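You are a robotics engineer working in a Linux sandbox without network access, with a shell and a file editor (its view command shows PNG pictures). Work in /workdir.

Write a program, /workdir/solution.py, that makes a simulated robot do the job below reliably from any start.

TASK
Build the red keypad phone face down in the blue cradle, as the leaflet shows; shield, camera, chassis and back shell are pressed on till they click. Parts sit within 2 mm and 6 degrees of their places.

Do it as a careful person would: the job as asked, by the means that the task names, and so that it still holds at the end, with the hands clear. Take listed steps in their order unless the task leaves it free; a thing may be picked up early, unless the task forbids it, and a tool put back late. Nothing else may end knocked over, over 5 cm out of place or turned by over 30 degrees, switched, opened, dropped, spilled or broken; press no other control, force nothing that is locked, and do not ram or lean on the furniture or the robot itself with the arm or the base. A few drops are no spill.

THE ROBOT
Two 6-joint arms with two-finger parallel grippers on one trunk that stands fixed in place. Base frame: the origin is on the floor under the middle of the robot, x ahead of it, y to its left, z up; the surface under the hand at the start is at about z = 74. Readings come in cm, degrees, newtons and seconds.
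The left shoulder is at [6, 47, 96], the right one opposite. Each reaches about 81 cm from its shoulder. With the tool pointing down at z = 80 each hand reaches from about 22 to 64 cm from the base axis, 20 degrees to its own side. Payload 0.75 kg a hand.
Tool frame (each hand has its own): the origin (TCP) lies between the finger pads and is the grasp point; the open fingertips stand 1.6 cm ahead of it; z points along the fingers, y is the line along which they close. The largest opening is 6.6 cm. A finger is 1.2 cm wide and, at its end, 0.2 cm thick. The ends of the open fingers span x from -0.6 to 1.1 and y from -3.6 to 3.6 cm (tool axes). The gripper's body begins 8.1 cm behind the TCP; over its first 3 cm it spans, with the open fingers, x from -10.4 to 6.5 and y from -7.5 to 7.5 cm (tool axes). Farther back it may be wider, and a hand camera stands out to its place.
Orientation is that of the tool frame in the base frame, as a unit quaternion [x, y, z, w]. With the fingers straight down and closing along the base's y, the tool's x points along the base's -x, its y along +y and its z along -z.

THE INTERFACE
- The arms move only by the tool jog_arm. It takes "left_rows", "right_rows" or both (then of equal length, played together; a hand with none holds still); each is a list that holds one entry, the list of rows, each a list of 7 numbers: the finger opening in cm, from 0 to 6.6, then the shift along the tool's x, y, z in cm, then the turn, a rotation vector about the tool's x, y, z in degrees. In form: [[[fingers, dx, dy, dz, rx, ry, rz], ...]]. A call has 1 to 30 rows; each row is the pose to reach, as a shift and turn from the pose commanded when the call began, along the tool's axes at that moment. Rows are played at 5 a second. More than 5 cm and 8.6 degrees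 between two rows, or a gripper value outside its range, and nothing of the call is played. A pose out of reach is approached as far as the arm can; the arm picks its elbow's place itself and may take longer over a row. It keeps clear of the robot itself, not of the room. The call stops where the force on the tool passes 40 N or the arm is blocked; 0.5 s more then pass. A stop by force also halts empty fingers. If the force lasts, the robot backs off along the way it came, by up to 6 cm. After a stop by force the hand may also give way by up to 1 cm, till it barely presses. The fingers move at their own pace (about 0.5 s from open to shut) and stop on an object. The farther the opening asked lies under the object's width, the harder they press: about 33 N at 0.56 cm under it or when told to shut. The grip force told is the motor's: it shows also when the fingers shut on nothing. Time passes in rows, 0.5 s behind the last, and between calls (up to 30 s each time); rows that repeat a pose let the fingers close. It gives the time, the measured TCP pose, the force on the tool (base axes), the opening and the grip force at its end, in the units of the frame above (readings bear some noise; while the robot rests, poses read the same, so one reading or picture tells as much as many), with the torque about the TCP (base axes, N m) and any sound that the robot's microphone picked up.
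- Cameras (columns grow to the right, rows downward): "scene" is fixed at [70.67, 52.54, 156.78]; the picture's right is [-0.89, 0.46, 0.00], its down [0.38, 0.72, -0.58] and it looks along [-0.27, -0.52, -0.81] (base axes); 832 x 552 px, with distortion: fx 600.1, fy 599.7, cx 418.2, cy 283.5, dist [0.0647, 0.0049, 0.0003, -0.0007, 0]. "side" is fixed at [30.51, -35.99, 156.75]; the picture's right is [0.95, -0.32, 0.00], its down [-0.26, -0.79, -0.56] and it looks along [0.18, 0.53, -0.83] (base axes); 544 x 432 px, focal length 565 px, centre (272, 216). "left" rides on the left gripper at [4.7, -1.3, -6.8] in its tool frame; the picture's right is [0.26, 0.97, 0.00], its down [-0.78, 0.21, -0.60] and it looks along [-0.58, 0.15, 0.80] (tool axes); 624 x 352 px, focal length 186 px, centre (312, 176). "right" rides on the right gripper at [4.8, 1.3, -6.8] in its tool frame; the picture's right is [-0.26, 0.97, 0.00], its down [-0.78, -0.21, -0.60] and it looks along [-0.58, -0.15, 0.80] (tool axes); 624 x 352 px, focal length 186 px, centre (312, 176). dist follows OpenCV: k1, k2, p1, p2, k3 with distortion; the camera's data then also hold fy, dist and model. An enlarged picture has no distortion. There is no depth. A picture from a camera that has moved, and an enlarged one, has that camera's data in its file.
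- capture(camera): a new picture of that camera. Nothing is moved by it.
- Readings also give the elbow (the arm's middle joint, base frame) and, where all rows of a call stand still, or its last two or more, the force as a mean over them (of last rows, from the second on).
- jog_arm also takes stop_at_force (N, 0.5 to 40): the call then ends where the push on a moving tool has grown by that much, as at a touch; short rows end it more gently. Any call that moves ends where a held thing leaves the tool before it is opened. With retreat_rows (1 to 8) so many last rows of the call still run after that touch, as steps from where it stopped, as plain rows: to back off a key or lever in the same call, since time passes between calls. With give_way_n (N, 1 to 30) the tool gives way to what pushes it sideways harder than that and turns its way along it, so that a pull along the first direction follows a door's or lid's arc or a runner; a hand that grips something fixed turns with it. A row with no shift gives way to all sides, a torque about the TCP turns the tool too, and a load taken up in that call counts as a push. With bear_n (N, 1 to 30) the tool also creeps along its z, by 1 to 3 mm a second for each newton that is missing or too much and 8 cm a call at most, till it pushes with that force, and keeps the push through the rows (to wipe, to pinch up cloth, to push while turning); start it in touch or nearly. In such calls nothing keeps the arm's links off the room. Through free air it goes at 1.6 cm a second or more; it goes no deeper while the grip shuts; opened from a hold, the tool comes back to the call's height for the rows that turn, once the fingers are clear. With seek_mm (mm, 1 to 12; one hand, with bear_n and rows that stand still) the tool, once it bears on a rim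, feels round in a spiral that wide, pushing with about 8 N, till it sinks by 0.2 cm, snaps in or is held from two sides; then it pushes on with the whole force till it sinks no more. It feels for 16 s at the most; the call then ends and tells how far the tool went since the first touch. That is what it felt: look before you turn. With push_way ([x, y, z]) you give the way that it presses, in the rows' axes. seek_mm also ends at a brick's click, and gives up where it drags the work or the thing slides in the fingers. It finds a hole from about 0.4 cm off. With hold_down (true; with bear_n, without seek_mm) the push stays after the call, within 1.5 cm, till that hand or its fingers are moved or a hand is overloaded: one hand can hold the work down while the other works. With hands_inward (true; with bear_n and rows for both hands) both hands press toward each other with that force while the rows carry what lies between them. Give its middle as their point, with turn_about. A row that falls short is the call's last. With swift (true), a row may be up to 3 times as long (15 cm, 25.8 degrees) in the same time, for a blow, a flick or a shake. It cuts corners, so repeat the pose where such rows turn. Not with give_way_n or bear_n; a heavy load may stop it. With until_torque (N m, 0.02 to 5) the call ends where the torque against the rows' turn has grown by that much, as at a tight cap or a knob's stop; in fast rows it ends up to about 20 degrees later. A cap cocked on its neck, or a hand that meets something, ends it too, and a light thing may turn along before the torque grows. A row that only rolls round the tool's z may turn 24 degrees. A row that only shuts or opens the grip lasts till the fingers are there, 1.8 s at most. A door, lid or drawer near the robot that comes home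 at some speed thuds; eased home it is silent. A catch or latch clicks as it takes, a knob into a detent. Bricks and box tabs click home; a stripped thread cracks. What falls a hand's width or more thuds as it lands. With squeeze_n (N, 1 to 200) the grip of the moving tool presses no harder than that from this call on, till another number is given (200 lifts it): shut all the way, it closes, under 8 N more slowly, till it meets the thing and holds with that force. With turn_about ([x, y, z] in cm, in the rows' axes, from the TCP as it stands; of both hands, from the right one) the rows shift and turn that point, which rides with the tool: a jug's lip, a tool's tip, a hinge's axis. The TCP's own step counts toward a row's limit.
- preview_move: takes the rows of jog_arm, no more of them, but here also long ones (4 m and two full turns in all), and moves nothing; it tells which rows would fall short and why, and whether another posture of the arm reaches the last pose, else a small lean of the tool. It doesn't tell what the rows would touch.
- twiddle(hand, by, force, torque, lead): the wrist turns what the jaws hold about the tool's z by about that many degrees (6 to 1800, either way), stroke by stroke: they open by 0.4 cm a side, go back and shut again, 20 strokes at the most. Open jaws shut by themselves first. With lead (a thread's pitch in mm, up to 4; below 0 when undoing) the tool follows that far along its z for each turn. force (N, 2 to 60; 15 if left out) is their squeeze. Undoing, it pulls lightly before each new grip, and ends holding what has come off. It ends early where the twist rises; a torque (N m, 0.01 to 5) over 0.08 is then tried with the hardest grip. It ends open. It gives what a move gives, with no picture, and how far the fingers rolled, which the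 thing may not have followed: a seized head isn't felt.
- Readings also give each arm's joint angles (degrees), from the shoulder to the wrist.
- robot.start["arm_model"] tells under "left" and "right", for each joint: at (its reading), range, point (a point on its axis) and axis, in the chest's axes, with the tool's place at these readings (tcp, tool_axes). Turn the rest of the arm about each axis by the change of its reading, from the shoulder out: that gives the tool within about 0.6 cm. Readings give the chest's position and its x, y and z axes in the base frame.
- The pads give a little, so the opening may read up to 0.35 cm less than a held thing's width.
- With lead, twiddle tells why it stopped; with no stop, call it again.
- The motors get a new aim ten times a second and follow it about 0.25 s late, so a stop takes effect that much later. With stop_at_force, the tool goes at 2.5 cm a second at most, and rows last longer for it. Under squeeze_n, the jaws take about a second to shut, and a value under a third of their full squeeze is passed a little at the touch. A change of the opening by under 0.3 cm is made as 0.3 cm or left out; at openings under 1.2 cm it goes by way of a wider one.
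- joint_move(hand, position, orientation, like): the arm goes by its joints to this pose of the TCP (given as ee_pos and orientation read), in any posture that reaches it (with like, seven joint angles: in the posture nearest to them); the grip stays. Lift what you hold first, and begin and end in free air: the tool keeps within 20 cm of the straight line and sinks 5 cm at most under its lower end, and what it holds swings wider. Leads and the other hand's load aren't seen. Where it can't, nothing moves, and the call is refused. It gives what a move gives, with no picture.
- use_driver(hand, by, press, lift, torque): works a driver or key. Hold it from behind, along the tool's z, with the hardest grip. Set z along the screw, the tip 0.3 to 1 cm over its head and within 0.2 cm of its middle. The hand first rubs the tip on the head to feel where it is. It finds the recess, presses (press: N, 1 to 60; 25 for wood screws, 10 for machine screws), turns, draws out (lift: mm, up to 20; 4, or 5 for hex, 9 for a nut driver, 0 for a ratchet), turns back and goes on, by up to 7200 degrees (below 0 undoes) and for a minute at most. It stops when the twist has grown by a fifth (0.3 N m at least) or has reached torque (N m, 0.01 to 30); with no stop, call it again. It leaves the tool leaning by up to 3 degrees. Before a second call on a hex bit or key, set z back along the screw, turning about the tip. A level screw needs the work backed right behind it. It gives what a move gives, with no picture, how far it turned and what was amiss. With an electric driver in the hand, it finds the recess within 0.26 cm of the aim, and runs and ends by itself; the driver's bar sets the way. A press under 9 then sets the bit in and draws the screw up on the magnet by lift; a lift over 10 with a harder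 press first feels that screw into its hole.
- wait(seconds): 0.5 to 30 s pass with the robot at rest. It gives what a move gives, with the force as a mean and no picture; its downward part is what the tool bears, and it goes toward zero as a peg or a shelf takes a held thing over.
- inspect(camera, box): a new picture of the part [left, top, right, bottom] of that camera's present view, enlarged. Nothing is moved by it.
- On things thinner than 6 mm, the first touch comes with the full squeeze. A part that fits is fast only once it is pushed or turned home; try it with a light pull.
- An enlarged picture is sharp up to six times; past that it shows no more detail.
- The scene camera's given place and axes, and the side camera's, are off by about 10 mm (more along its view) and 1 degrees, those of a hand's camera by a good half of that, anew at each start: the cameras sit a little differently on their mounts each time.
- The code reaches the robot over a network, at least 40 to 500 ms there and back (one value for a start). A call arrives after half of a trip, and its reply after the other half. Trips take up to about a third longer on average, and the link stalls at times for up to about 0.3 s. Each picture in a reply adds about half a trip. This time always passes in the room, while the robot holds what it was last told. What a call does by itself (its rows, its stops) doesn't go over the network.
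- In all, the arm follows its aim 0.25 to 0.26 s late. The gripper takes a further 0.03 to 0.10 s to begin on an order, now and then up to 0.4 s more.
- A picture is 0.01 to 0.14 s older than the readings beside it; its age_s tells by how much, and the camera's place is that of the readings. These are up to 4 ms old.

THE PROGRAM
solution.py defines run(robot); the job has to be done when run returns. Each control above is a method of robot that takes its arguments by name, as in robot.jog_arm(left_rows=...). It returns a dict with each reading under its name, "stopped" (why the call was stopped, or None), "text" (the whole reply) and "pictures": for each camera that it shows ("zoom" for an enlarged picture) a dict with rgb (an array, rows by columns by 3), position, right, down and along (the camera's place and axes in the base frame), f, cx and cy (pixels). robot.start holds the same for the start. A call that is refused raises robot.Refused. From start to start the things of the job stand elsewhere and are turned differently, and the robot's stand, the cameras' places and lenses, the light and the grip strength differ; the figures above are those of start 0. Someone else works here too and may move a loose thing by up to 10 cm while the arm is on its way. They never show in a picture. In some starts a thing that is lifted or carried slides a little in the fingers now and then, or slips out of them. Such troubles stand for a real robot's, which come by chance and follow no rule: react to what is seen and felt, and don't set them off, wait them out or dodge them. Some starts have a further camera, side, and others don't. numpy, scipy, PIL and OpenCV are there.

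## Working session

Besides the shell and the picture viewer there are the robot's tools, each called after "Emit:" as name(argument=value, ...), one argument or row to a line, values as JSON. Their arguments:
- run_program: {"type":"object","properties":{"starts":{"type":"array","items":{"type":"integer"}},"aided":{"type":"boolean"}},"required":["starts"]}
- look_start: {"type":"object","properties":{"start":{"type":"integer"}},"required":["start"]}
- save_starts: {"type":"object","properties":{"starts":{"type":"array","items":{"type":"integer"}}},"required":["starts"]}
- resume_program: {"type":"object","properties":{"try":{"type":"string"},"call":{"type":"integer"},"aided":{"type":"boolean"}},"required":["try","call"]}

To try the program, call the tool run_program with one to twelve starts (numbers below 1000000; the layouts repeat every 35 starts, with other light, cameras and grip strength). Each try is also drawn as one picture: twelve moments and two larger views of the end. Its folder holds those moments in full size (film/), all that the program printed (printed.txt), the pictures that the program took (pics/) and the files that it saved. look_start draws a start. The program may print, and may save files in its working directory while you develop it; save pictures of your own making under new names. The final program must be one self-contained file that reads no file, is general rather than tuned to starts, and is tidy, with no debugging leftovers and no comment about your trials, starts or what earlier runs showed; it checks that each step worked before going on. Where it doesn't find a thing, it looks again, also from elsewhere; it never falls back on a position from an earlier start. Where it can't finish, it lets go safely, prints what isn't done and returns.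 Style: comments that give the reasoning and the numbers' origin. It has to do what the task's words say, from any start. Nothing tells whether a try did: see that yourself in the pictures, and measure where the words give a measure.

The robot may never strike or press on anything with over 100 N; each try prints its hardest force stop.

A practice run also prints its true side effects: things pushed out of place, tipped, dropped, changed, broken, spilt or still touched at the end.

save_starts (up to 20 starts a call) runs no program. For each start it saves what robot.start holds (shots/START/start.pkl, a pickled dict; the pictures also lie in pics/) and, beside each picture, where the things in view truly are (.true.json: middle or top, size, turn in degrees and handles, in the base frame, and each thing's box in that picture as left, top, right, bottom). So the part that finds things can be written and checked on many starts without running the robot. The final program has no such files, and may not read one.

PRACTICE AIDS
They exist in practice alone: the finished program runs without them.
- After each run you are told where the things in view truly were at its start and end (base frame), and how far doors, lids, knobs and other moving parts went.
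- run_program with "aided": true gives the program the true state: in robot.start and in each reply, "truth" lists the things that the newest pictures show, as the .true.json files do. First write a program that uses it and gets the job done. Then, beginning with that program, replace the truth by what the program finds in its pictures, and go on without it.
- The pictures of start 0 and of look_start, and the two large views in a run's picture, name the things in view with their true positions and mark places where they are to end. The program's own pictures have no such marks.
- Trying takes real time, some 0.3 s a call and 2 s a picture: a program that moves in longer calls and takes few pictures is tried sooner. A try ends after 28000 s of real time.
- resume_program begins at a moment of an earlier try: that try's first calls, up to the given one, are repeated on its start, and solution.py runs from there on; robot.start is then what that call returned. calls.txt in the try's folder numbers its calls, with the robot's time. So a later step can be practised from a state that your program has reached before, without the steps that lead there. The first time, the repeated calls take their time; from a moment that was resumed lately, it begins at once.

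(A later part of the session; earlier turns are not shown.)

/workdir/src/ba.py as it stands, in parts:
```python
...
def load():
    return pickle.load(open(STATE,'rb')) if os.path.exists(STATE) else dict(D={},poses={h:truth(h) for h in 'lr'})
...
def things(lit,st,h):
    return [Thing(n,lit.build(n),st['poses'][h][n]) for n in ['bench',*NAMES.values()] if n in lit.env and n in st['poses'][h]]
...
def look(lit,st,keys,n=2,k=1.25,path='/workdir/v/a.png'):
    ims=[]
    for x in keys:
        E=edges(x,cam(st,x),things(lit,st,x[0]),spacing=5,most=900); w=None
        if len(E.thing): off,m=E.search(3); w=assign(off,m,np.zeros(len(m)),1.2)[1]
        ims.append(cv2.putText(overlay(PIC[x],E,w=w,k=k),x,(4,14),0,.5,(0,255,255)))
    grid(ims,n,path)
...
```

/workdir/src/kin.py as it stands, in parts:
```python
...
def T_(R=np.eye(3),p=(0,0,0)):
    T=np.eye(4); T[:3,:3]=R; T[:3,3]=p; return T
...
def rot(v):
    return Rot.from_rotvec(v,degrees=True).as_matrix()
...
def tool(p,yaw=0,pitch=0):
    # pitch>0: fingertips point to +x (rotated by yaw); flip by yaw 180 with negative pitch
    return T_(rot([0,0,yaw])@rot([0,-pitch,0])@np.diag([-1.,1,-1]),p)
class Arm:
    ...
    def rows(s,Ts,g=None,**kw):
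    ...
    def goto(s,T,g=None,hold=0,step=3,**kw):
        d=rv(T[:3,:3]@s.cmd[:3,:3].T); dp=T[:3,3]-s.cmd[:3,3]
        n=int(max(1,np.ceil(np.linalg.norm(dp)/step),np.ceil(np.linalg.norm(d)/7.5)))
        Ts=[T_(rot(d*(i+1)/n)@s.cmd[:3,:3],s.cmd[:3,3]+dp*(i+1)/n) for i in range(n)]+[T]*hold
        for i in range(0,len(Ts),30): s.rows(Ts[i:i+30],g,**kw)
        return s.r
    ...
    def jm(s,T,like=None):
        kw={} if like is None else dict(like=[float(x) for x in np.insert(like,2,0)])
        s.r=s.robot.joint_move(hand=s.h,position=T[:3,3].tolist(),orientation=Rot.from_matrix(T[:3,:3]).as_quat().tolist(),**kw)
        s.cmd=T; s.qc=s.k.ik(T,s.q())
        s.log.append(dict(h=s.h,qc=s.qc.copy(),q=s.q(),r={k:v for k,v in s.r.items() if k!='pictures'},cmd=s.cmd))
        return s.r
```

```bash
cd /workdir && python - <<'E'
import pickle,numpy as np
np.set_printoptions(precision=2,suppress=True,linewidth=200,sign='+',floatmode='fixed')
log=pickle.load(open('runs/011_start0/log.pkl','rb')); q0=log[0]['qc']
a=[l for l in log if l.get('tag',('',))[0]=='jm']; b=[l for l in log if l.get('tag',('',))[0]=='jog']
for x,y in zip(a,b): print(x['tag'][1],'%+.1f'%x['tag'][2],x['q']-q0,'|',y['q']-q0)
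E
```

```text
0 +0.1 [-0.12 +0.20 +0.87 +0.15 -0.07 +0.01] | [-0.02 +0.90 +0.42 +0.06 -0.11 -0.08]
0 +0.2 [+0.06 +0.41 +0.59 +0.05 -0.06 +0.12] | [+0.05 +0.91 +0.41 +0.07 -0.11 -0.05]
0 +0.3 [+0.16 +0.42 +0.59 +0.01 -0.03 +0.11] | [+0.13 +0.91 +0.40 +0.06 -0.11 -0.06]
0 +0.4 [+0.23 +0.42 +0.54 +0.00 +0.01 +0.10] | [+0.22 +0.93 +0.38 +0.03 -0.13 +0.10]
0 +0.5 [+0.36 +0.44 +0.49 -0.03 +0.06 +0.16] | [+0.34 +0.92 +0.41 +0.00 -0.13 +0.21]
0 +0.6 [+0.48 +0.48 +0.47 -0.05 +0.06 +0.22] | [+0.37 +0.91 +0.43 +0.21 -0.14 -0.19]
0 +0.7 [+0.51 +0.46 +0.47 +0.14 -0.05 +0.03] | [+0.50 +0.90 +0.39 +0.24 -0.04 -0.20]
0 +0.8 [+0.54 +0.47 +0.51 +0.13 -0.12 +0.00] | [+0.52 +0.90 +0.38 +0.23 -0.04 -0.18]
0 +0.6 [+0.56 +0.47 +0.52 +0.15 -0.12 -0.16] | [+0.53 +0.90 +0.37 +0.23 -0.05 -0.18]
0 +0.4 [+0.55 +0.48 +0.50 +0.04 -0.10 -0.19] | [+0.51 +0.94 +0.33 +0.28 +0.00 -0.26]
0 +0.2 [+0.29 +0.54 +0.48 +0.14 -0.17 -0.17] | [+0.47 +0.96 +0.33 -0.11 -0.00 +0.08]
0 +0.0 [+0.05 +0.53 +0.50 +0.23 -0.23 -0.15] | [+0.31 +0.97 +0.32 -0.10 -0.01 +0.11]
0 -0.2 [+0.00 +0.55 +0.51 -0.00 -0.21 +0.11] | [-0.08 +0.99 +0.31 +0.04 +0.08 +0.11]
0 -0.4 [-0.15 +0.57 +0.48 +0.00 -0.23 +0.09] | [-0.23 +0.97 +0.29 +0.09 +0.18 -0.09]
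0 +0.0 [-0.11 +0.58 +0.47 -0.00 -0.16 +0.32] | [-0.16 +0.97 +0.31 +0.08 +0.19 +0.00]
4 +0.1 [-0.10 +0.58 +0.47 +0.00 -0.16 +0.32] | [-0.15 +0.97 +0.26 +0.08 +0.24 +0.01]
4 +0.2 [-0.04 +0.57 +0.47 -0.06 +0.36 +0.03] | [-0.14 +0.98 +0.26 +0.09 +0.24 +0.01]
4 +0.3 [-0.03 +0.59 +0.41 -0.09 +0.36 +0.04] | [-0.13 +0.98 +0.27 +0.09 +0.24 +0.01]
4 +0.4 [-0.03 +0.60 +0.40 -0.09 +0.35 +0.04] | [-0.13 +0.99 +0.29 +0.09 +0.24 +0.01]
4 +0.5 [-0.03 +0.61 +0.41 -0.09 +0.35 +0.04] | [-0.13 +1.00 +0.34 +0.12 +0.20 +0.01]
4 +0.6 [-0.04 +0.63 +0.40 -0.04 +0.36 -0.04] | [-0.13 +0.99 +0.38 +0.04 +0.45 +0.02]
4 +0.7 [-0.05 +0.64 +0.52 -0.04 +0.29 -0.03] | [-0.10 +0.99 +0.39 +0.03 +0.45 +0.14]
4 +0.8 [-0.03 +0.62 +0.48 -0.05 +0.88 +0.02] | [-0.09 +1.00 +0.39 +0.04 +0.45 +0.15]
4 +0.6 [-0.03 +0.66 +0.38 -0.03 +0.48 -0.03] | [-0.07 +0.99 +0.40 -0.01 +0.45 +0.17]
4 +0.4 [-0.02 +0.67 +0.39 -0.05 +0.48 +0.03] | [-0.08 +1.00 +0.39 +0.04 +0.45 +0.15]
4 +0.2 [-0.01 +0.68 +0.38 -0.05 +0.47 +0.03] | [-0.07 +1.00 +0.38 +0.04 +0.45 +0.16]
4 +0.0 [-0.06 +0.68 +0.37 +0.04 +0.07 -0.05] | [-0.07 +1.00 +0.40 +0.04 +0.38 +0.16]
4 -0.2 [-0.04 +0.69 +0.37 +0.02 +0.06 +0.02] | [-0.06 +1.02 +0.34 +0.02 -0.26 +0.03]
4 -0.4 [-0.04 +0.69 +0.39 +0.02 -0.37 -0.08] | [-0.06 +1.02 +0.34 +0.02 -0.26 +0.03]
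4 +0.0 [-0.04 +0.72 +0.37 +0.02 +0.04 +0.02] | [-0.08 +1.03 +0.31 +0.23 -0.10 -0.04]
2 +0.1 [-0.03 +0.72 +0.36 -0.00 +0.14 +0.03] | [-0.07 +1.03 +0.29 +0.23 -0.04 -0.04]
2 +0.2 [-0.01 +0.76 +0.31 +0.02 +0.18 +0.03] | [-0.10 +1.03 +0.47 +0.22 -0.18 -0.04]
2 +0.3 [-0.00 +0.78 +0.38 -0.00 +0.09 -0.01] | [-0.06 +1.04 +0.71 +0.22 -0.32 -0.06]
2 +0.4 [+0.02 +0.77 +0.47 -0.05 +0.06 +0.02] | [-0.09 +1.01 +0.78 +0.15 -0.04 -0.07]
2 +0.5 [+0.02 +0.79 +0.71 -0.08 -0.11 +0.03] | [-0.10 +1.04 +0.74 +0.15 -0.01 -0.07]
2 +0.6 [+0.02 +0.76 +0.98 -0.08 -0.33 +0.05] | [-0.10 +1.03 +0.80 +0.15 -0.04 -0.07]
2 +0.7 [+0.01 +0.78 +0.99 -0.08 +0.15 +0.03] | [-0.10 +1.04 +0.82 +0.12 -0.02 -0.06]
2 +0.8 [+0.02 +0.80 +0.98 +0.15 +0.05 +0.04] | [-0.08 +1.04 +0.95 +0.12 -0.14 -0.05]
2 +0.6 [+0.01 +0.80 +0.99 +0.15 +0.04 +0.04] | [-0.07 +1.03 +0.98 +0.11 -0.15 +0.02]
2 +0.4 [+0.01 +0.80 +0.89 +0.20 +0.14 -0.09] | [-0.07 +1.02 +0.89 +0.11 +0.08 +0.01]
2 +0.2 [-0.01 +0.82 +0.69 +0.21 +0.14 -0.11] | [-0.06 +1.03 +0.49 +0.05 +0.35 +0.01]
2 +0.0 [-0.02 +0.80 +0.40 +0.20 +0.18 -0.07] | [-0.08 +1.06 +0.09 +0.09 +0.45 +0.03]
2 -0.2 [-0.02 +0.83 +0.31 +0.23 +0.16 -0.08] | [-0.09 +1.05 +0.11 +0.12 +0.37 +0.02]
2 -0.4 [-0.03 +0.81 +0.02 +0.26 +0.14 -0.09] | [-0.08 +1.02 +0.11 +0.15 +0.17 +0.02]
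2 +0.0 [-0.03 +0.83 -0.00 +0.14 +0.13 -0.07] | [-0.09 +1.05 +0.10 +0.17 -0.01 -0.04]
3 +0.1 [-0.04 +0.85 +0.01 +0.14 +0.18 +0.04] | [-0.08 +1.05 +0.28 +0.14 -0.12 -0.02]
3 +0.2 [-0.04 +0.86 +0.22 +0.23 -0.01 -0.02] | [-0.08 +1.06 +0.30 +0.14 -0.12 -0.02]
3 +0.3 [-0.04 +0.85 +0.28 +0.26 -0.02 -0.03] | [-0.08 +1.03 +0.38 +0.14 -0.16 -0.02]
3 +0.4 [-0.03 +0.87 +0.29 +0.23 -0.00 -0.02] | [-0.08 +1.03 +0.40 +0.14 -0.16 -0.02]
3 +0.5 [-0.01 +0.89 +0.30 +0.38 -0.00 +0.01] | [-0.07 +1.03 +0.40 +0.14 -0.16 -0.01]
3 +0.6 [-0.00 +0.89 +0.31 +0.38 -0.01 +0.01] | [-0.08 +1.04 +0.41 +1.03 -0.01 -0.38]
3 +0.7 [-0.01 +0.84 +0.36 +0.64 +0.05 +0.00] | [-0.07 +1.03 +0.40 +1.00 -0.03 -0.37]
3 +0.8 [-0.02 +0.86 +0.31 +0.69 +0.07 -0.01] | [-0.08 +1.03 +0.39 +1.00 -0.03 -0.37]
3 +0.6 [-0.02 +0.86 +0.31 +0.69 +0.07 -0.01] | [-0.08 +1.02 +0.38 +1.00 -0.03 -0.38]
3 +0.4 [-0.02 +0.86 +0.31 +0.69 +0.07 -0.01] | [-0.10 +1.01 +0.37 +0.77 +0.00 -0.27]
3 +0.2 [-0.02 +0.87 +0.31 +0.46 +0.07 +0.04] | [-0.10 +1.03 +0.34 +0.74 +0.04 -0.27]
3 +0.0 [-0.01 +0.89 +0.30 +0.37 +0.09 +0.06] | [-0.11 +1.06 +0.32 +0.45 -0.00 -0.16]
3 -0.2 [-0.05 +0.88 +0.39 +0.16 -0.13 -0.06] | [-0.11 +1.06 +0.32 +0.15 -0.00 -0.14]
3 -0.4 [-0.05 +0.89 +0.39 +0.13 -0.11 -0.06] | [-0.10 +1.07 +0.31 -0.10 +0.02 -0.29]
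3 +0.0 [-0.03 +0.91 +0.40 +0.08 -0.12 -0.04] | [-0.11 +1.08 +0.30 -0.10 +0.01 -0.30]
```

```bash
cd /workdir
cat > solution.py <<'E'
import sys,pickle,time; sys.path.insert(0,'/workdir/src')
from kin import *
def run(robot):
    log=[]; A=Arm(robot,'left',log)
    T=tool([45,12,84],0,10); A.jm(T); A.rows([T]*5); rng=np.random.default_rng(0)
    def go(tag,v,n=1):
        A.rows([T@T_(rot(v))]*n); log[-1]['tag']=(tag,np.array(v,float))
    for d in np.r_[np.arange(0,1.6,.08),np.arange(1.6,0,-.08)]: go('roll',[0,0,d])
    for d in [2,.1,2,.2,2,.3,2,.4,2,.5,-2,.1,-2,.2,-2,.3,-2,.4,-2,.5]: go('jump',[0,0,d])
    for d in [.5]*6: go('still',[0,0,d])
    pickle.dump(log,open('log.pkl','wb'))
E
```

```text
(no output)
```

Emit:
run_program(
  starts=[0],
)

```text
start 0: the program ran to its end; ended at 62 s after 68 calls; force stops 0; side effects: none; picture: runs/012_start0/film.png
truly, at the start (base frame, cm): front housing middle [53.0, 22.0, 75.6], turned -90.0 degrees; display module middle [40.3, 38.5, 75.3], turned -90.0 degrees; rubber keypad middle [40.5, 22.0, 75.4], turned -90.0 degrees; earpiece capsule middle [44.2, 27.2, 74.6], turned -84.0 degrees; blue microphone middle [39.7, -5.8, 74.6], turned -101.0 degrees; green main board middle [53.0, 2.0, 75.3], turned -90.0 degrees; brass buzzer motor middle [44.9, 3.8, 74.6], turned -85.0 degrees; round loudspeaker middle [49.7, 37.2, 74.7], turned -84.0 degrees; white torch lamp middle [39.9, 31.5, 74.7], turned -92.0 degrees; yellow battery middle [40.3, -12.4, 75.4], turned -86.0 degrees; processor shield middle [40.5, -1.3, 75.3], turned -90.0 degrees; camera module middle [54.1, -15.0, 74.9], turned -112.0 degrees; grey chassis middle [53.0, 31.0, 75.7], turned -90.0 degrees; red back shell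 middle [53.0, -7.0, 75.5], turned -90.0 degrees; stage clip middle [40.3, -26.0, 75.8], turned -90.0 degrees; microscope column middle [57.0, -24.8, 83.3], turned -90.0 degrees
truly, at the end (base frame, cm): front housing middle [53.0, 22.0, 75.6], turned -90.0 degrees; display module middle [40.3, 38.5, 75.3], turned -90.0 degrees; rubber keypad middle [40.5, 22.0, 75.4], turned -90.0 degrees; earpiece capsule middle [44.2, 27.2, 74.6], turned -84.0 degrees; blue microphone middle [39.7, -5.8, 74.6], turned -101.0 degrees; green main board middle [53.0, 2.0, 75.3], turned -90.0 degrees; brass buzzer motor middle [44.9, 3.8, 74.6], turned -85.0 degrees; round loudspeaker middle [49.7, 37.2, 74.7], turned -84.0 degrees; white torch lamp middle [39.9, 31.5, 74.7], turned -92.0 degrees; yellow battery middle [40.3, -12.4, 75.4], turned -86.0 degrees; processor shield middle [40.5, -1.3, 75.3], turned -90.0 degrees; camera module middle [54.1, -15.0, 74.9], turned -112.0 degrees; grey chassis middle [53.0, 31.0, 75.7], turned -90.0 degrees; red back shell middle [53.0, -7.0, 75.5], turned -90.0 degrees; stage clip middle [40.3, -26.0, 75.8], turned -90.0 degrees; keypad phone leaflet middle [77.8, 3.0, 87.3], turned -91.0 degrees
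```

```bash
cd /workdir && python - <<'E'
import pickle,numpy as np,glob
np.set_printoptions(precision=2,suppress=True,linewidth=200,sign='+',floatmode='fixed')
log=pickle.load(open(sorted(glob.glob('runs/*/log.pkl'))[-1],'rb')); q0=log[1]['q']; qc=log[1]['qc']
L=[f"{l['tag'][0]} {l['tag'][1][2]:+.2f} {l['q']-qc}" for l in log if 'tag' in l]
for i in range(33): print(L[i],'   ',L[i+33])
E
```

```text
roll +0.00 [-0.14 +0.21 +0.79 +0.15 -0.04 +0.00]     roll +0.56 [-0.05 +0.68 +0.30 -0.10 -0.02 -0.49]
roll +0.08 [-0.13 +0.21 +0.80 +0.12 -0.13 +0.01]     roll +0.48 [-0.05 +0.69 +0.31 +0.04 -0.03 -0.47]
roll +0.16 [-0.12 +0.22 +0.80 +0.12 -0.13 +0.02]     roll +0.40 [-0.05 +0.68 +0.35 +0.04 -0.06 -0.47]
roll +0.24 [-0.13 +0.33 +0.72 +0.03 -0.11 -0.08]     roll +0.32 [-0.04 +0.70 +0.35 +0.04 -0.02 -0.47]
roll +0.32 [-0.12 +0.35 +0.68 +0.04 -0.13 -0.07]     roll +0.24 [-0.04 +0.71 +0.38 +0.04 -0.02 -0.47]
roll +0.40 [-0.11 +0.38 +0.62 +0.05 -0.11 -0.07]     roll +0.16 [-0.04 +0.72 +0.38 +0.04 -0.03 -0.47]
roll +0.48 [-0.10 +0.39 +0.61 +0.02 -0.14 -0.06]     roll +0.08 [-0.06 +0.73 +0.39 +0.21 -0.03 -0.30]
roll +0.56 [-0.10 +0.40 +0.59 +0.02 -0.15 -0.06]     jump +2.00 [-0.06 +0.72 +0.40 +0.16 -0.02 -1.57]
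roll +0.64 [-0.09 +0.40 +0.58 +0.02 -0.15 -0.06]     jump +0.10 [-0.05 +0.70 +0.38 +0.21 +0.17 -0.41]
roll +0.72 [-0.09 +0.44 +0.53 +0.03 -0.13 -0.06]     jump +2.00 [-0.04 +0.74 +0.31 +0.13 +0.19 -1.67]
roll +0.80 [-0.06 +0.45 +0.52 -0.08 -0.24 -0.49]     jump +0.20 [-0.05 +0.79 +0.27 +0.21 -0.02 -0.72]
roll +0.88 [-0.06 +0.48 +0.51 -0.06 -0.24 -0.66]     jump +2.00 [-0.03 +0.79 +0.29 +0.19 -0.04 -1.99]
roll +0.96 [-0.06 +0.47 +0.56 -0.06 -0.27 -0.66]     jump +0.30 [-0.03 +0.78 +0.29 +0.19 +0.08 -0.71]
roll +1.04 [-0.06 +0.48 +0.56 -0.06 -0.28 -0.66]     jump +2.00 [-0.04 +0.78 +0.30 +0.22 +0.06 -2.00]
roll +1.12 [-0.05 +0.45 +0.58 -0.06 -0.26 -0.66]     jump +0.40 [-0.04 +0.81 +0.29 +0.13 -0.11 -0.37]
roll +1.20 [-0.04 +0.46 +0.57 -0.05 -0.26 -0.65]     jump +2.00 [-0.03 +0.82 +0.30 +0.02 -0.09 -1.58]
roll +1.28 [-0.04 +0.47 +0.58 -0.02 -0.25 -0.66]     jump +0.50 [-0.04 +0.81 +0.32 +0.15 -0.12 -0.86]
roll +1.36 [-0.02 +0.47 +0.59 -0.05 -0.25 -0.69]     jump -2.00 [-0.06 +0.79 +0.42 -0.00 -0.14 +2.01]
roll +1.44 [-0.01 +0.52 +0.53 +0.02 +0.28 -1.26]     jump +0.10 [-0.05 +0.79 +0.47 -0.06 -0.21 +0.21]
roll +1.52 [+0.00 +0.53 +0.50 +0.10 +0.27 -1.44]     jump -2.00 [-0.04 +0.79 +0.46 +0.03 +0.05 +1.62]
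roll +1.60 [-0.02 +0.55 +0.48 +0.14 +0.25 -1.45]     jump +0.20 [-0.02 +0.81 +0.43 +0.04 +0.11 +0.40]
roll +1.52 [-0.02 +0.56 +0.47 +0.14 +0.24 -1.45]     jump -2.00 [-0.03 +0.80 +0.42 +0.07 +0.09 +1.89]
roll +1.44 [-0.03 +0.56 +0.47 +0.14 +0.17 -1.45]     jump +0.30 [-0.02 +0.83 +0.30 +0.12 +0.26 +0.11]
roll +1.36 [-0.04 +0.59 +0.42 +0.14 +0.20 -1.46]     jump -2.00 [-0.03 +0.84 +0.33 +0.15 +0.10 +1.49]
roll +1.28 [-0.03 +0.59 +0.42 +0.14 +0.19 -1.46]     jump +0.40 [-0.03 +0.86 +0.31 +0.14 +0.13 -0.27]
roll +1.20 [-0.04 +0.60 +0.41 +0.13 +0.19 -1.46]     jump -2.00 [-0.02 +0.86 +0.31 +0.03 -0.01 +1.74]
roll +1.12 [-0.05 +0.61 +0.39 +0.19 +0.18 -1.48]     jump +0.50 [-0.03 +0.88 +0.30 +0.08 -0.01 -0.15]
roll +1.04 [-0.05 +0.61 +0.39 +0.19 +0.18 -1.48]     still +0.50 [-0.02 +0.88 +0.31 +0.06 -0.01 -0.19]
roll +0.96 [-0.05 +0.62 +0.38 +0.31 +0.17 -1.39]     still +0.50 [-0.02 +0.89 +0.31 +0.06 -0.01 -0.19]
roll +0.88 [-0.06 +0.62 +0.39 +0.33 +0.15 -1.40]     still +0.50 [-0.03 +0.89 +0.31 +0.06 -0.01 -0.19]
roll +0.80 [-0.06 +0.66 +0.32 +0.33 +0.18 -1.40]     still +0.50 [-0.03 +0.90 +0.31 +0.06 -0.02 -0.19]
roll +0.72 [-0.06 +0.67 +0.32 +0.33 +0.18 -1.40]     still +0.50 [-0.03 +0.91 +0.32 +0.06 -0.02 -0.19]
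roll +0.64 [-0.07 +0.68 +0.31 +0.33 +0.17 -1.40]     still +0.50 [-0.03 +0.91 +0.32 +0.06 -0.02 -0.19]
```

```bash
cd /workdir
cat > solution.py <<'E'
import sys,pickle,time; sys.path.insert(0,'/workdir/src')
from kin import *
def run(robot):
    log=[]; rng=np.random.default_rng(1)
    for h,s in (('left',1),('right',-1)):
        A=Arm(robot,h,log); A.jm(tool([25,42*s,102]))
        if h=='left': B=Arm(robot,'right',[]); B.jm(tool([25,-42,102]))
        else: A.r=log[-1]['r']
        for k,T in enumerate((tool([50,5*s,86],180,-28),tool([38,15*s,86],180,-8))):
            A.jm(T_(p=[0,0,12])@T); A.goto(T); v=np.zeros(3)
            for i in range(45):
                if i%5==0: v=rng.normal(0,.13,3)+np.array([0,0,-.12 if i<30 else .3])
                d=v*rng.uniform(0,1.5) if i%5<4 else np.zeros(3)
                T=T_(p=d)@T; A.rows([T]); log[-1]['tag']=(h,k,i)
            A.goto(T_(p=[0,0,14])@T)
        A.jm(tool([25,42*s,102]))
    pickle.dump((robot.start['arm_model'],log),open('log.pkl','wb'))
E
```

```text
(no output)
```

Emit:
run_program(
  starts=[0,1,2],
)

```text
start 0: the program ran to its end; ended at 192 s after 197 calls; force stops 0; side effects: none; picture: runs/013_start0/film.png
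truly, at the start (base frame, cm): front housing middle [53.0, 22.0, 75.6], turned -90.0 degrees; display module middle [40.3, 38.5, 75.3], turned -90.0 degrees; rubber keypad middle [40.5, 22.0, 75.4], turned -90.0 degrees; earpiece capsule middle [44.2, 27.2, 74.6], turned -84.0 degrees; blue microphone middle [39.7, -5.8, 74.6], turned -101.0 degrees; green main board middle [53.0, 2.0, 75.3], turned -90.0 degrees; brass buzzer motor middle [44.9, 3.8, 74.6], turned -85.0 degrees; round loudspeaker middle [49.7, 37.2, 74.7], turned -84.0 degrees; white torch lamp middle [39.9, 31.5, 74.7], turned -92.0 degrees; yellow battery middle [40.3, -12.4, 75.4], turned -86.0 degrees; processor shield middle [40.5, -1.3, 75.3], turned -90.0 degrees; camera module middle [54.1, -15.0, 74.9], turned -112.0 degrees; grey chassis middle [53.0, 31.0, 75.7], turned -90.0 degrees; red back shell middle [53.0, -7.0, 75.5], turned -90.0 degrees; stage clip middle [40.3, -26.0, 75.8], turned -90.0 degrees; microscope column middle [57.0, -24.8, 83.3], turned -90.0 degrees
truly, at the end (base frame, cm): front housing middle [53.0, 22.0, 75.6], turned -90.0 degrees; display module middle [40.3, 38.5, 75.3], turned -90.0 degrees; rubber keypad middle [40.5, 22.0, 75.4], turned -90.0 degrees; earpiece capsule middle [44.2, 27.2, 74.6], turned -84.0 degrees; blue microphone middle [39.7, -5.8, 74.6], turned -101.0 degrees; green main board middle [53.0, 2.0, 75.3], turned -90.0 degrees; brass buzzer motor middle [44.9, 3.8, 74.6], turned -85.0 degrees; round loudspeaker middle [49.7, 37.2, 74.7], turned -84.0 degrees; white torch lamp middle [39.9, 31.5, 74.7], turned -92.0 degrees; yellow battery middle [40.3, -12.4, 75.4], turned -86.0 degrees; processor shield middle [40.5, -1.3, 75.3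], turned -90.0 degrees; camera module middle [54.1, -15.0, 74.9], turned -112.0 degrees; grey chassis middle [53.0, 31.0, 75.7], turned -90.0 degrees; red back shell middle [53.0, -7.0, 75.5], turned -90.0 degrees; stage plate middle [40.5, -40.0, 74.9], turned -90.0 degrees; stage clip middle [40.3, -31.5, 75.8], turned -90.0 degrees

start 1: the program ran to its end; ended at 171 s after 197 calls; force stops 0; side effects: none; picture: runs/013_start1/film.png
truly, at the start (base frame, cm): front housing middle [53.0, 7.0, 75.6], turned -90.0 degrees; display module middle [40.5, 23.8, 75.3], turned -90.0 degrees; rubber keypad middle [40.5, 7.0, 75.4], turned -90.0 degrees; earpiece capsule middle [44.1, 13.3, 74.6], turned -106.0 degrees; blue microphone middle [41.7, -22.4, 74.6], turned -83.0 degrees; green main board middle [53.0, -13.0, 75.3], turned -90.0 degrees; brass buzzer motor middle [43.7, -15.2, 74.6], turned -91.0 degrees; round loudspeaker middle [55.2, 24.2, 74.7], turned -97.0 degrees; white torch lamp middle [44.5, 16.7, 74.7], turned -96.0 degrees; yellow battery middle [40.5, -27.2, 75.4], turned -90.0 degrees; processor shield middle [40.2, -16.4, 75.3], turned -106.0 degrees; camera module middle [51.9, -27.6, 74.9], turned -89.0 degrees; grey chassis middle [53.0, 16.0, 75.7], turned -90.0 degrees; red back shell middle [53.0, -22.0, 75.5], turned -90.0 degrees; stage clip middle [40.3, -41.0, 75.8], turned -90.0 degrees; microscope column middle [57.0, -39.8, 83.3], turned -90.0 degrees
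truly, at the end (base frame, cm): front housing middle [53.0, 7.0, 75.6], turned -90.0 degrees; display module middle [40.5, 23.8, 75.3], turned -90.0 degrees; rubber keypad middle [40.5, 7.0, 75.4], turned -90.0 degrees; earpiece capsule middle [44.1, 13.3, 74.6], turned -106.0 degrees; blue microphone middle [41.7, -22.4, 74.6], turned -83.0 degrees; green main board middle [53.0, -13.0, 75.3], turned -90.0 degrees; brass buzzer motor middle [43.7, -15.2, 74.6], turned -91.0 degrees; round loudspeaker middle [55.2, 24.2, 74.7], turned -97.0 degrees; white torch lamp middle [44.5, 16.7, 74.7], turned -96.0 degrees; yellow battery middle [40.5, -27.2, 75.4], turned -90.0 degrees; processor shield middle [40.2, -16.4, 75.3], turned -106.0 degrees; camera module middle [51.9, -27.6, 74.9], turned -89.0 degrees; grey chassis middle [53.0, 16.0, 75.7], turned -90.0 degrees; red back shell middle [53.0, -22.0, 75.5], turned -90.0 degrees; stage clip middle [40.3, -41.0, 75.8], turned -90.0 degrees; stage clip middle [40.3, -46.5, 75.8], turned -90.0 degrees

start 2: the program ran to its end; ended at 195 s after 197 calls; force stops 0; side effects: none; picture: runs/013_start2/film.png
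truly, at the start (base frame, cm): front housing middle [53.0, 22.0, 75.6], turned -90.0 degrees; display module middle [40.5, 38.8, 75.3], turned -90.0 degrees; rubber keypad middle [40.5, 22.0, 75.4], turned -90.0 degrees; earpiece capsule middle [43.7, 27.0, 74.6], turned -116.0 degrees; blue microphone middle [41.8, -5.3, 74.6], turned -108.0 degrees; green main board middle [53.0, 2.0, 75.3], turned -90.0 degrees; brass buzzer motor middle [40.2, 5.0, 74.6], turned -89.0 degrees; round loudspeaker middle [54.8, 38.8, 74.7], turned -76.0 degrees; white torch lamp middle [42.1, 30.5, 74.7], turned -111.0 degrees; yellow battery middle [42.2, -12.1, 75.4], turned -86.0 degrees; processor shield middle [44.8, -0.8, 74.6], turned -89.0 degrees; camera module middle [50.4, -12.9, 74.9], turned -98.0 degrees; grey chassis middle [53.0, 31.0, 75.7], turned -90.0 degrees; red back shell middle [53.0, -7.0, 75.5], turned -90.0 degrees; stage clip middle [40.3, -26.0, 75.8], turned -90.0 degrees; microscope column middle [57.0, -24.8, 83.3], turned -90.0 degrees
truly, at the end (base frame, cm): front housing middle [53.0, 22.0, 75.6], turned -90.0 degrees; display module middle [40.5, 38.8, 75.3], turned -90.0 degrees; rubber keypad middle [40.5, 22.0, 75.4], turned -90.0 degrees; earpiece capsule middle [43.7, 27.0, 74.6], turned -116.0 degrees; blue microphone middle [41.8, -5.3, 74.6], turned -108.0 degrees; green main board middle [53.0, 2.0, 75.3], turned -90.0 degrees; brass buzzer motor middle [40.2, 5.0, 74.6], turned -89.0 degrees; round loudspeaker middle [54.8, 38.8, 74.7], turned -76.0 degrees; white torch lamp middle [42.1, 30.5, 74.7], turned -111.0 degrees; yellow battery middle [42.2, -12.1, 75.4], turned -86.0 degrees; processor shield middle [44.8, -0.8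, 74.6], turned -89.0 degrees; camera module middle [50.4, -12.9, 74.9], turned -98.0 degrees; grey chassis middle [53.0, 31.0, 75.7], turned -90.0 degrees; red back shell middle [53.0, -7.0, 75.5], turned -90.0 degrees; stage plate middle [40.5, -40.0, 74.9], turned -90.0 degrees; stage clip middle [40.3, -31.5, 75.8], turned -90.0 degrees
```

```bash
cd /workdir; ls; ls src data runs; wc -l src/*.py; cat solution.py
```

```text
data
pics
runs
shots
solution.py
src
start0
v
data:
ba.pkl
model_f.pkl
model_l.pkl
model_r.pkl
mounts.pkl

runs:
003_start0
004_start3
005_start0
006_start0
006_start2
006_start4
007_start0
008_start0
008_start2
008_start4
009_start0
009_start1
010_start0
011_start0
012_start0
013_start0
013_start1
013_start2

src:
__pycache__
a_geometry.py
b_models.py
ba.py
boot.py
c_vision.py
fb.py
kin.py
plot.py
show.py
  163 src/a_geometry.py
  185 src/b_models.py
  100 src/ba.py
   49 src/boot.py
  170 src/c_vision.py
   37 src/fb.py
   73 src/kin.py
   25 src/plot.py
   11 src/show.py
  813 total
import sys,pickle,time; sys.path.insert(0,'/workdir/src')
from kin import *
def run(robot):
    log=[]; rng=np.random.default_rng(1)
    for h,s in (('left',1),('right',-1)):
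        A=Arm(robot,h,log); A.jm(tool([25,42*s,102]))
        if h=='left': B=Arm(robot,'right',[]); B.jm(tool([25,-42,102]))
        else: A.r=log[-1]['r']
        for k,T in enumerate((tool([50,5*s,86],180,-28),tool([38,15*s,86],180,-8))):
            A.jm(T_(p=[0,0,12])@T); A.goto(T); v=np.zeros(3)
            for i in range(45):
                if i%5==0: v=rng.normal(0,.13,3)+np.array([0,0,-.12 if i<30 else .3])
                d=v*rng.uniform(0,1.5) if i%5<4 else np.zeros(3)
                T=T_(p=d)@T; A.rows([T]); log[-1]['tag']=(h,k,i)
            A.goto(T_(p=[0,0,14])@T)
        A.jm(tool([25,42*s,102]))
    pickle.dump((robot.start['arm_model'],log),open('log.pkl','wb'))
```

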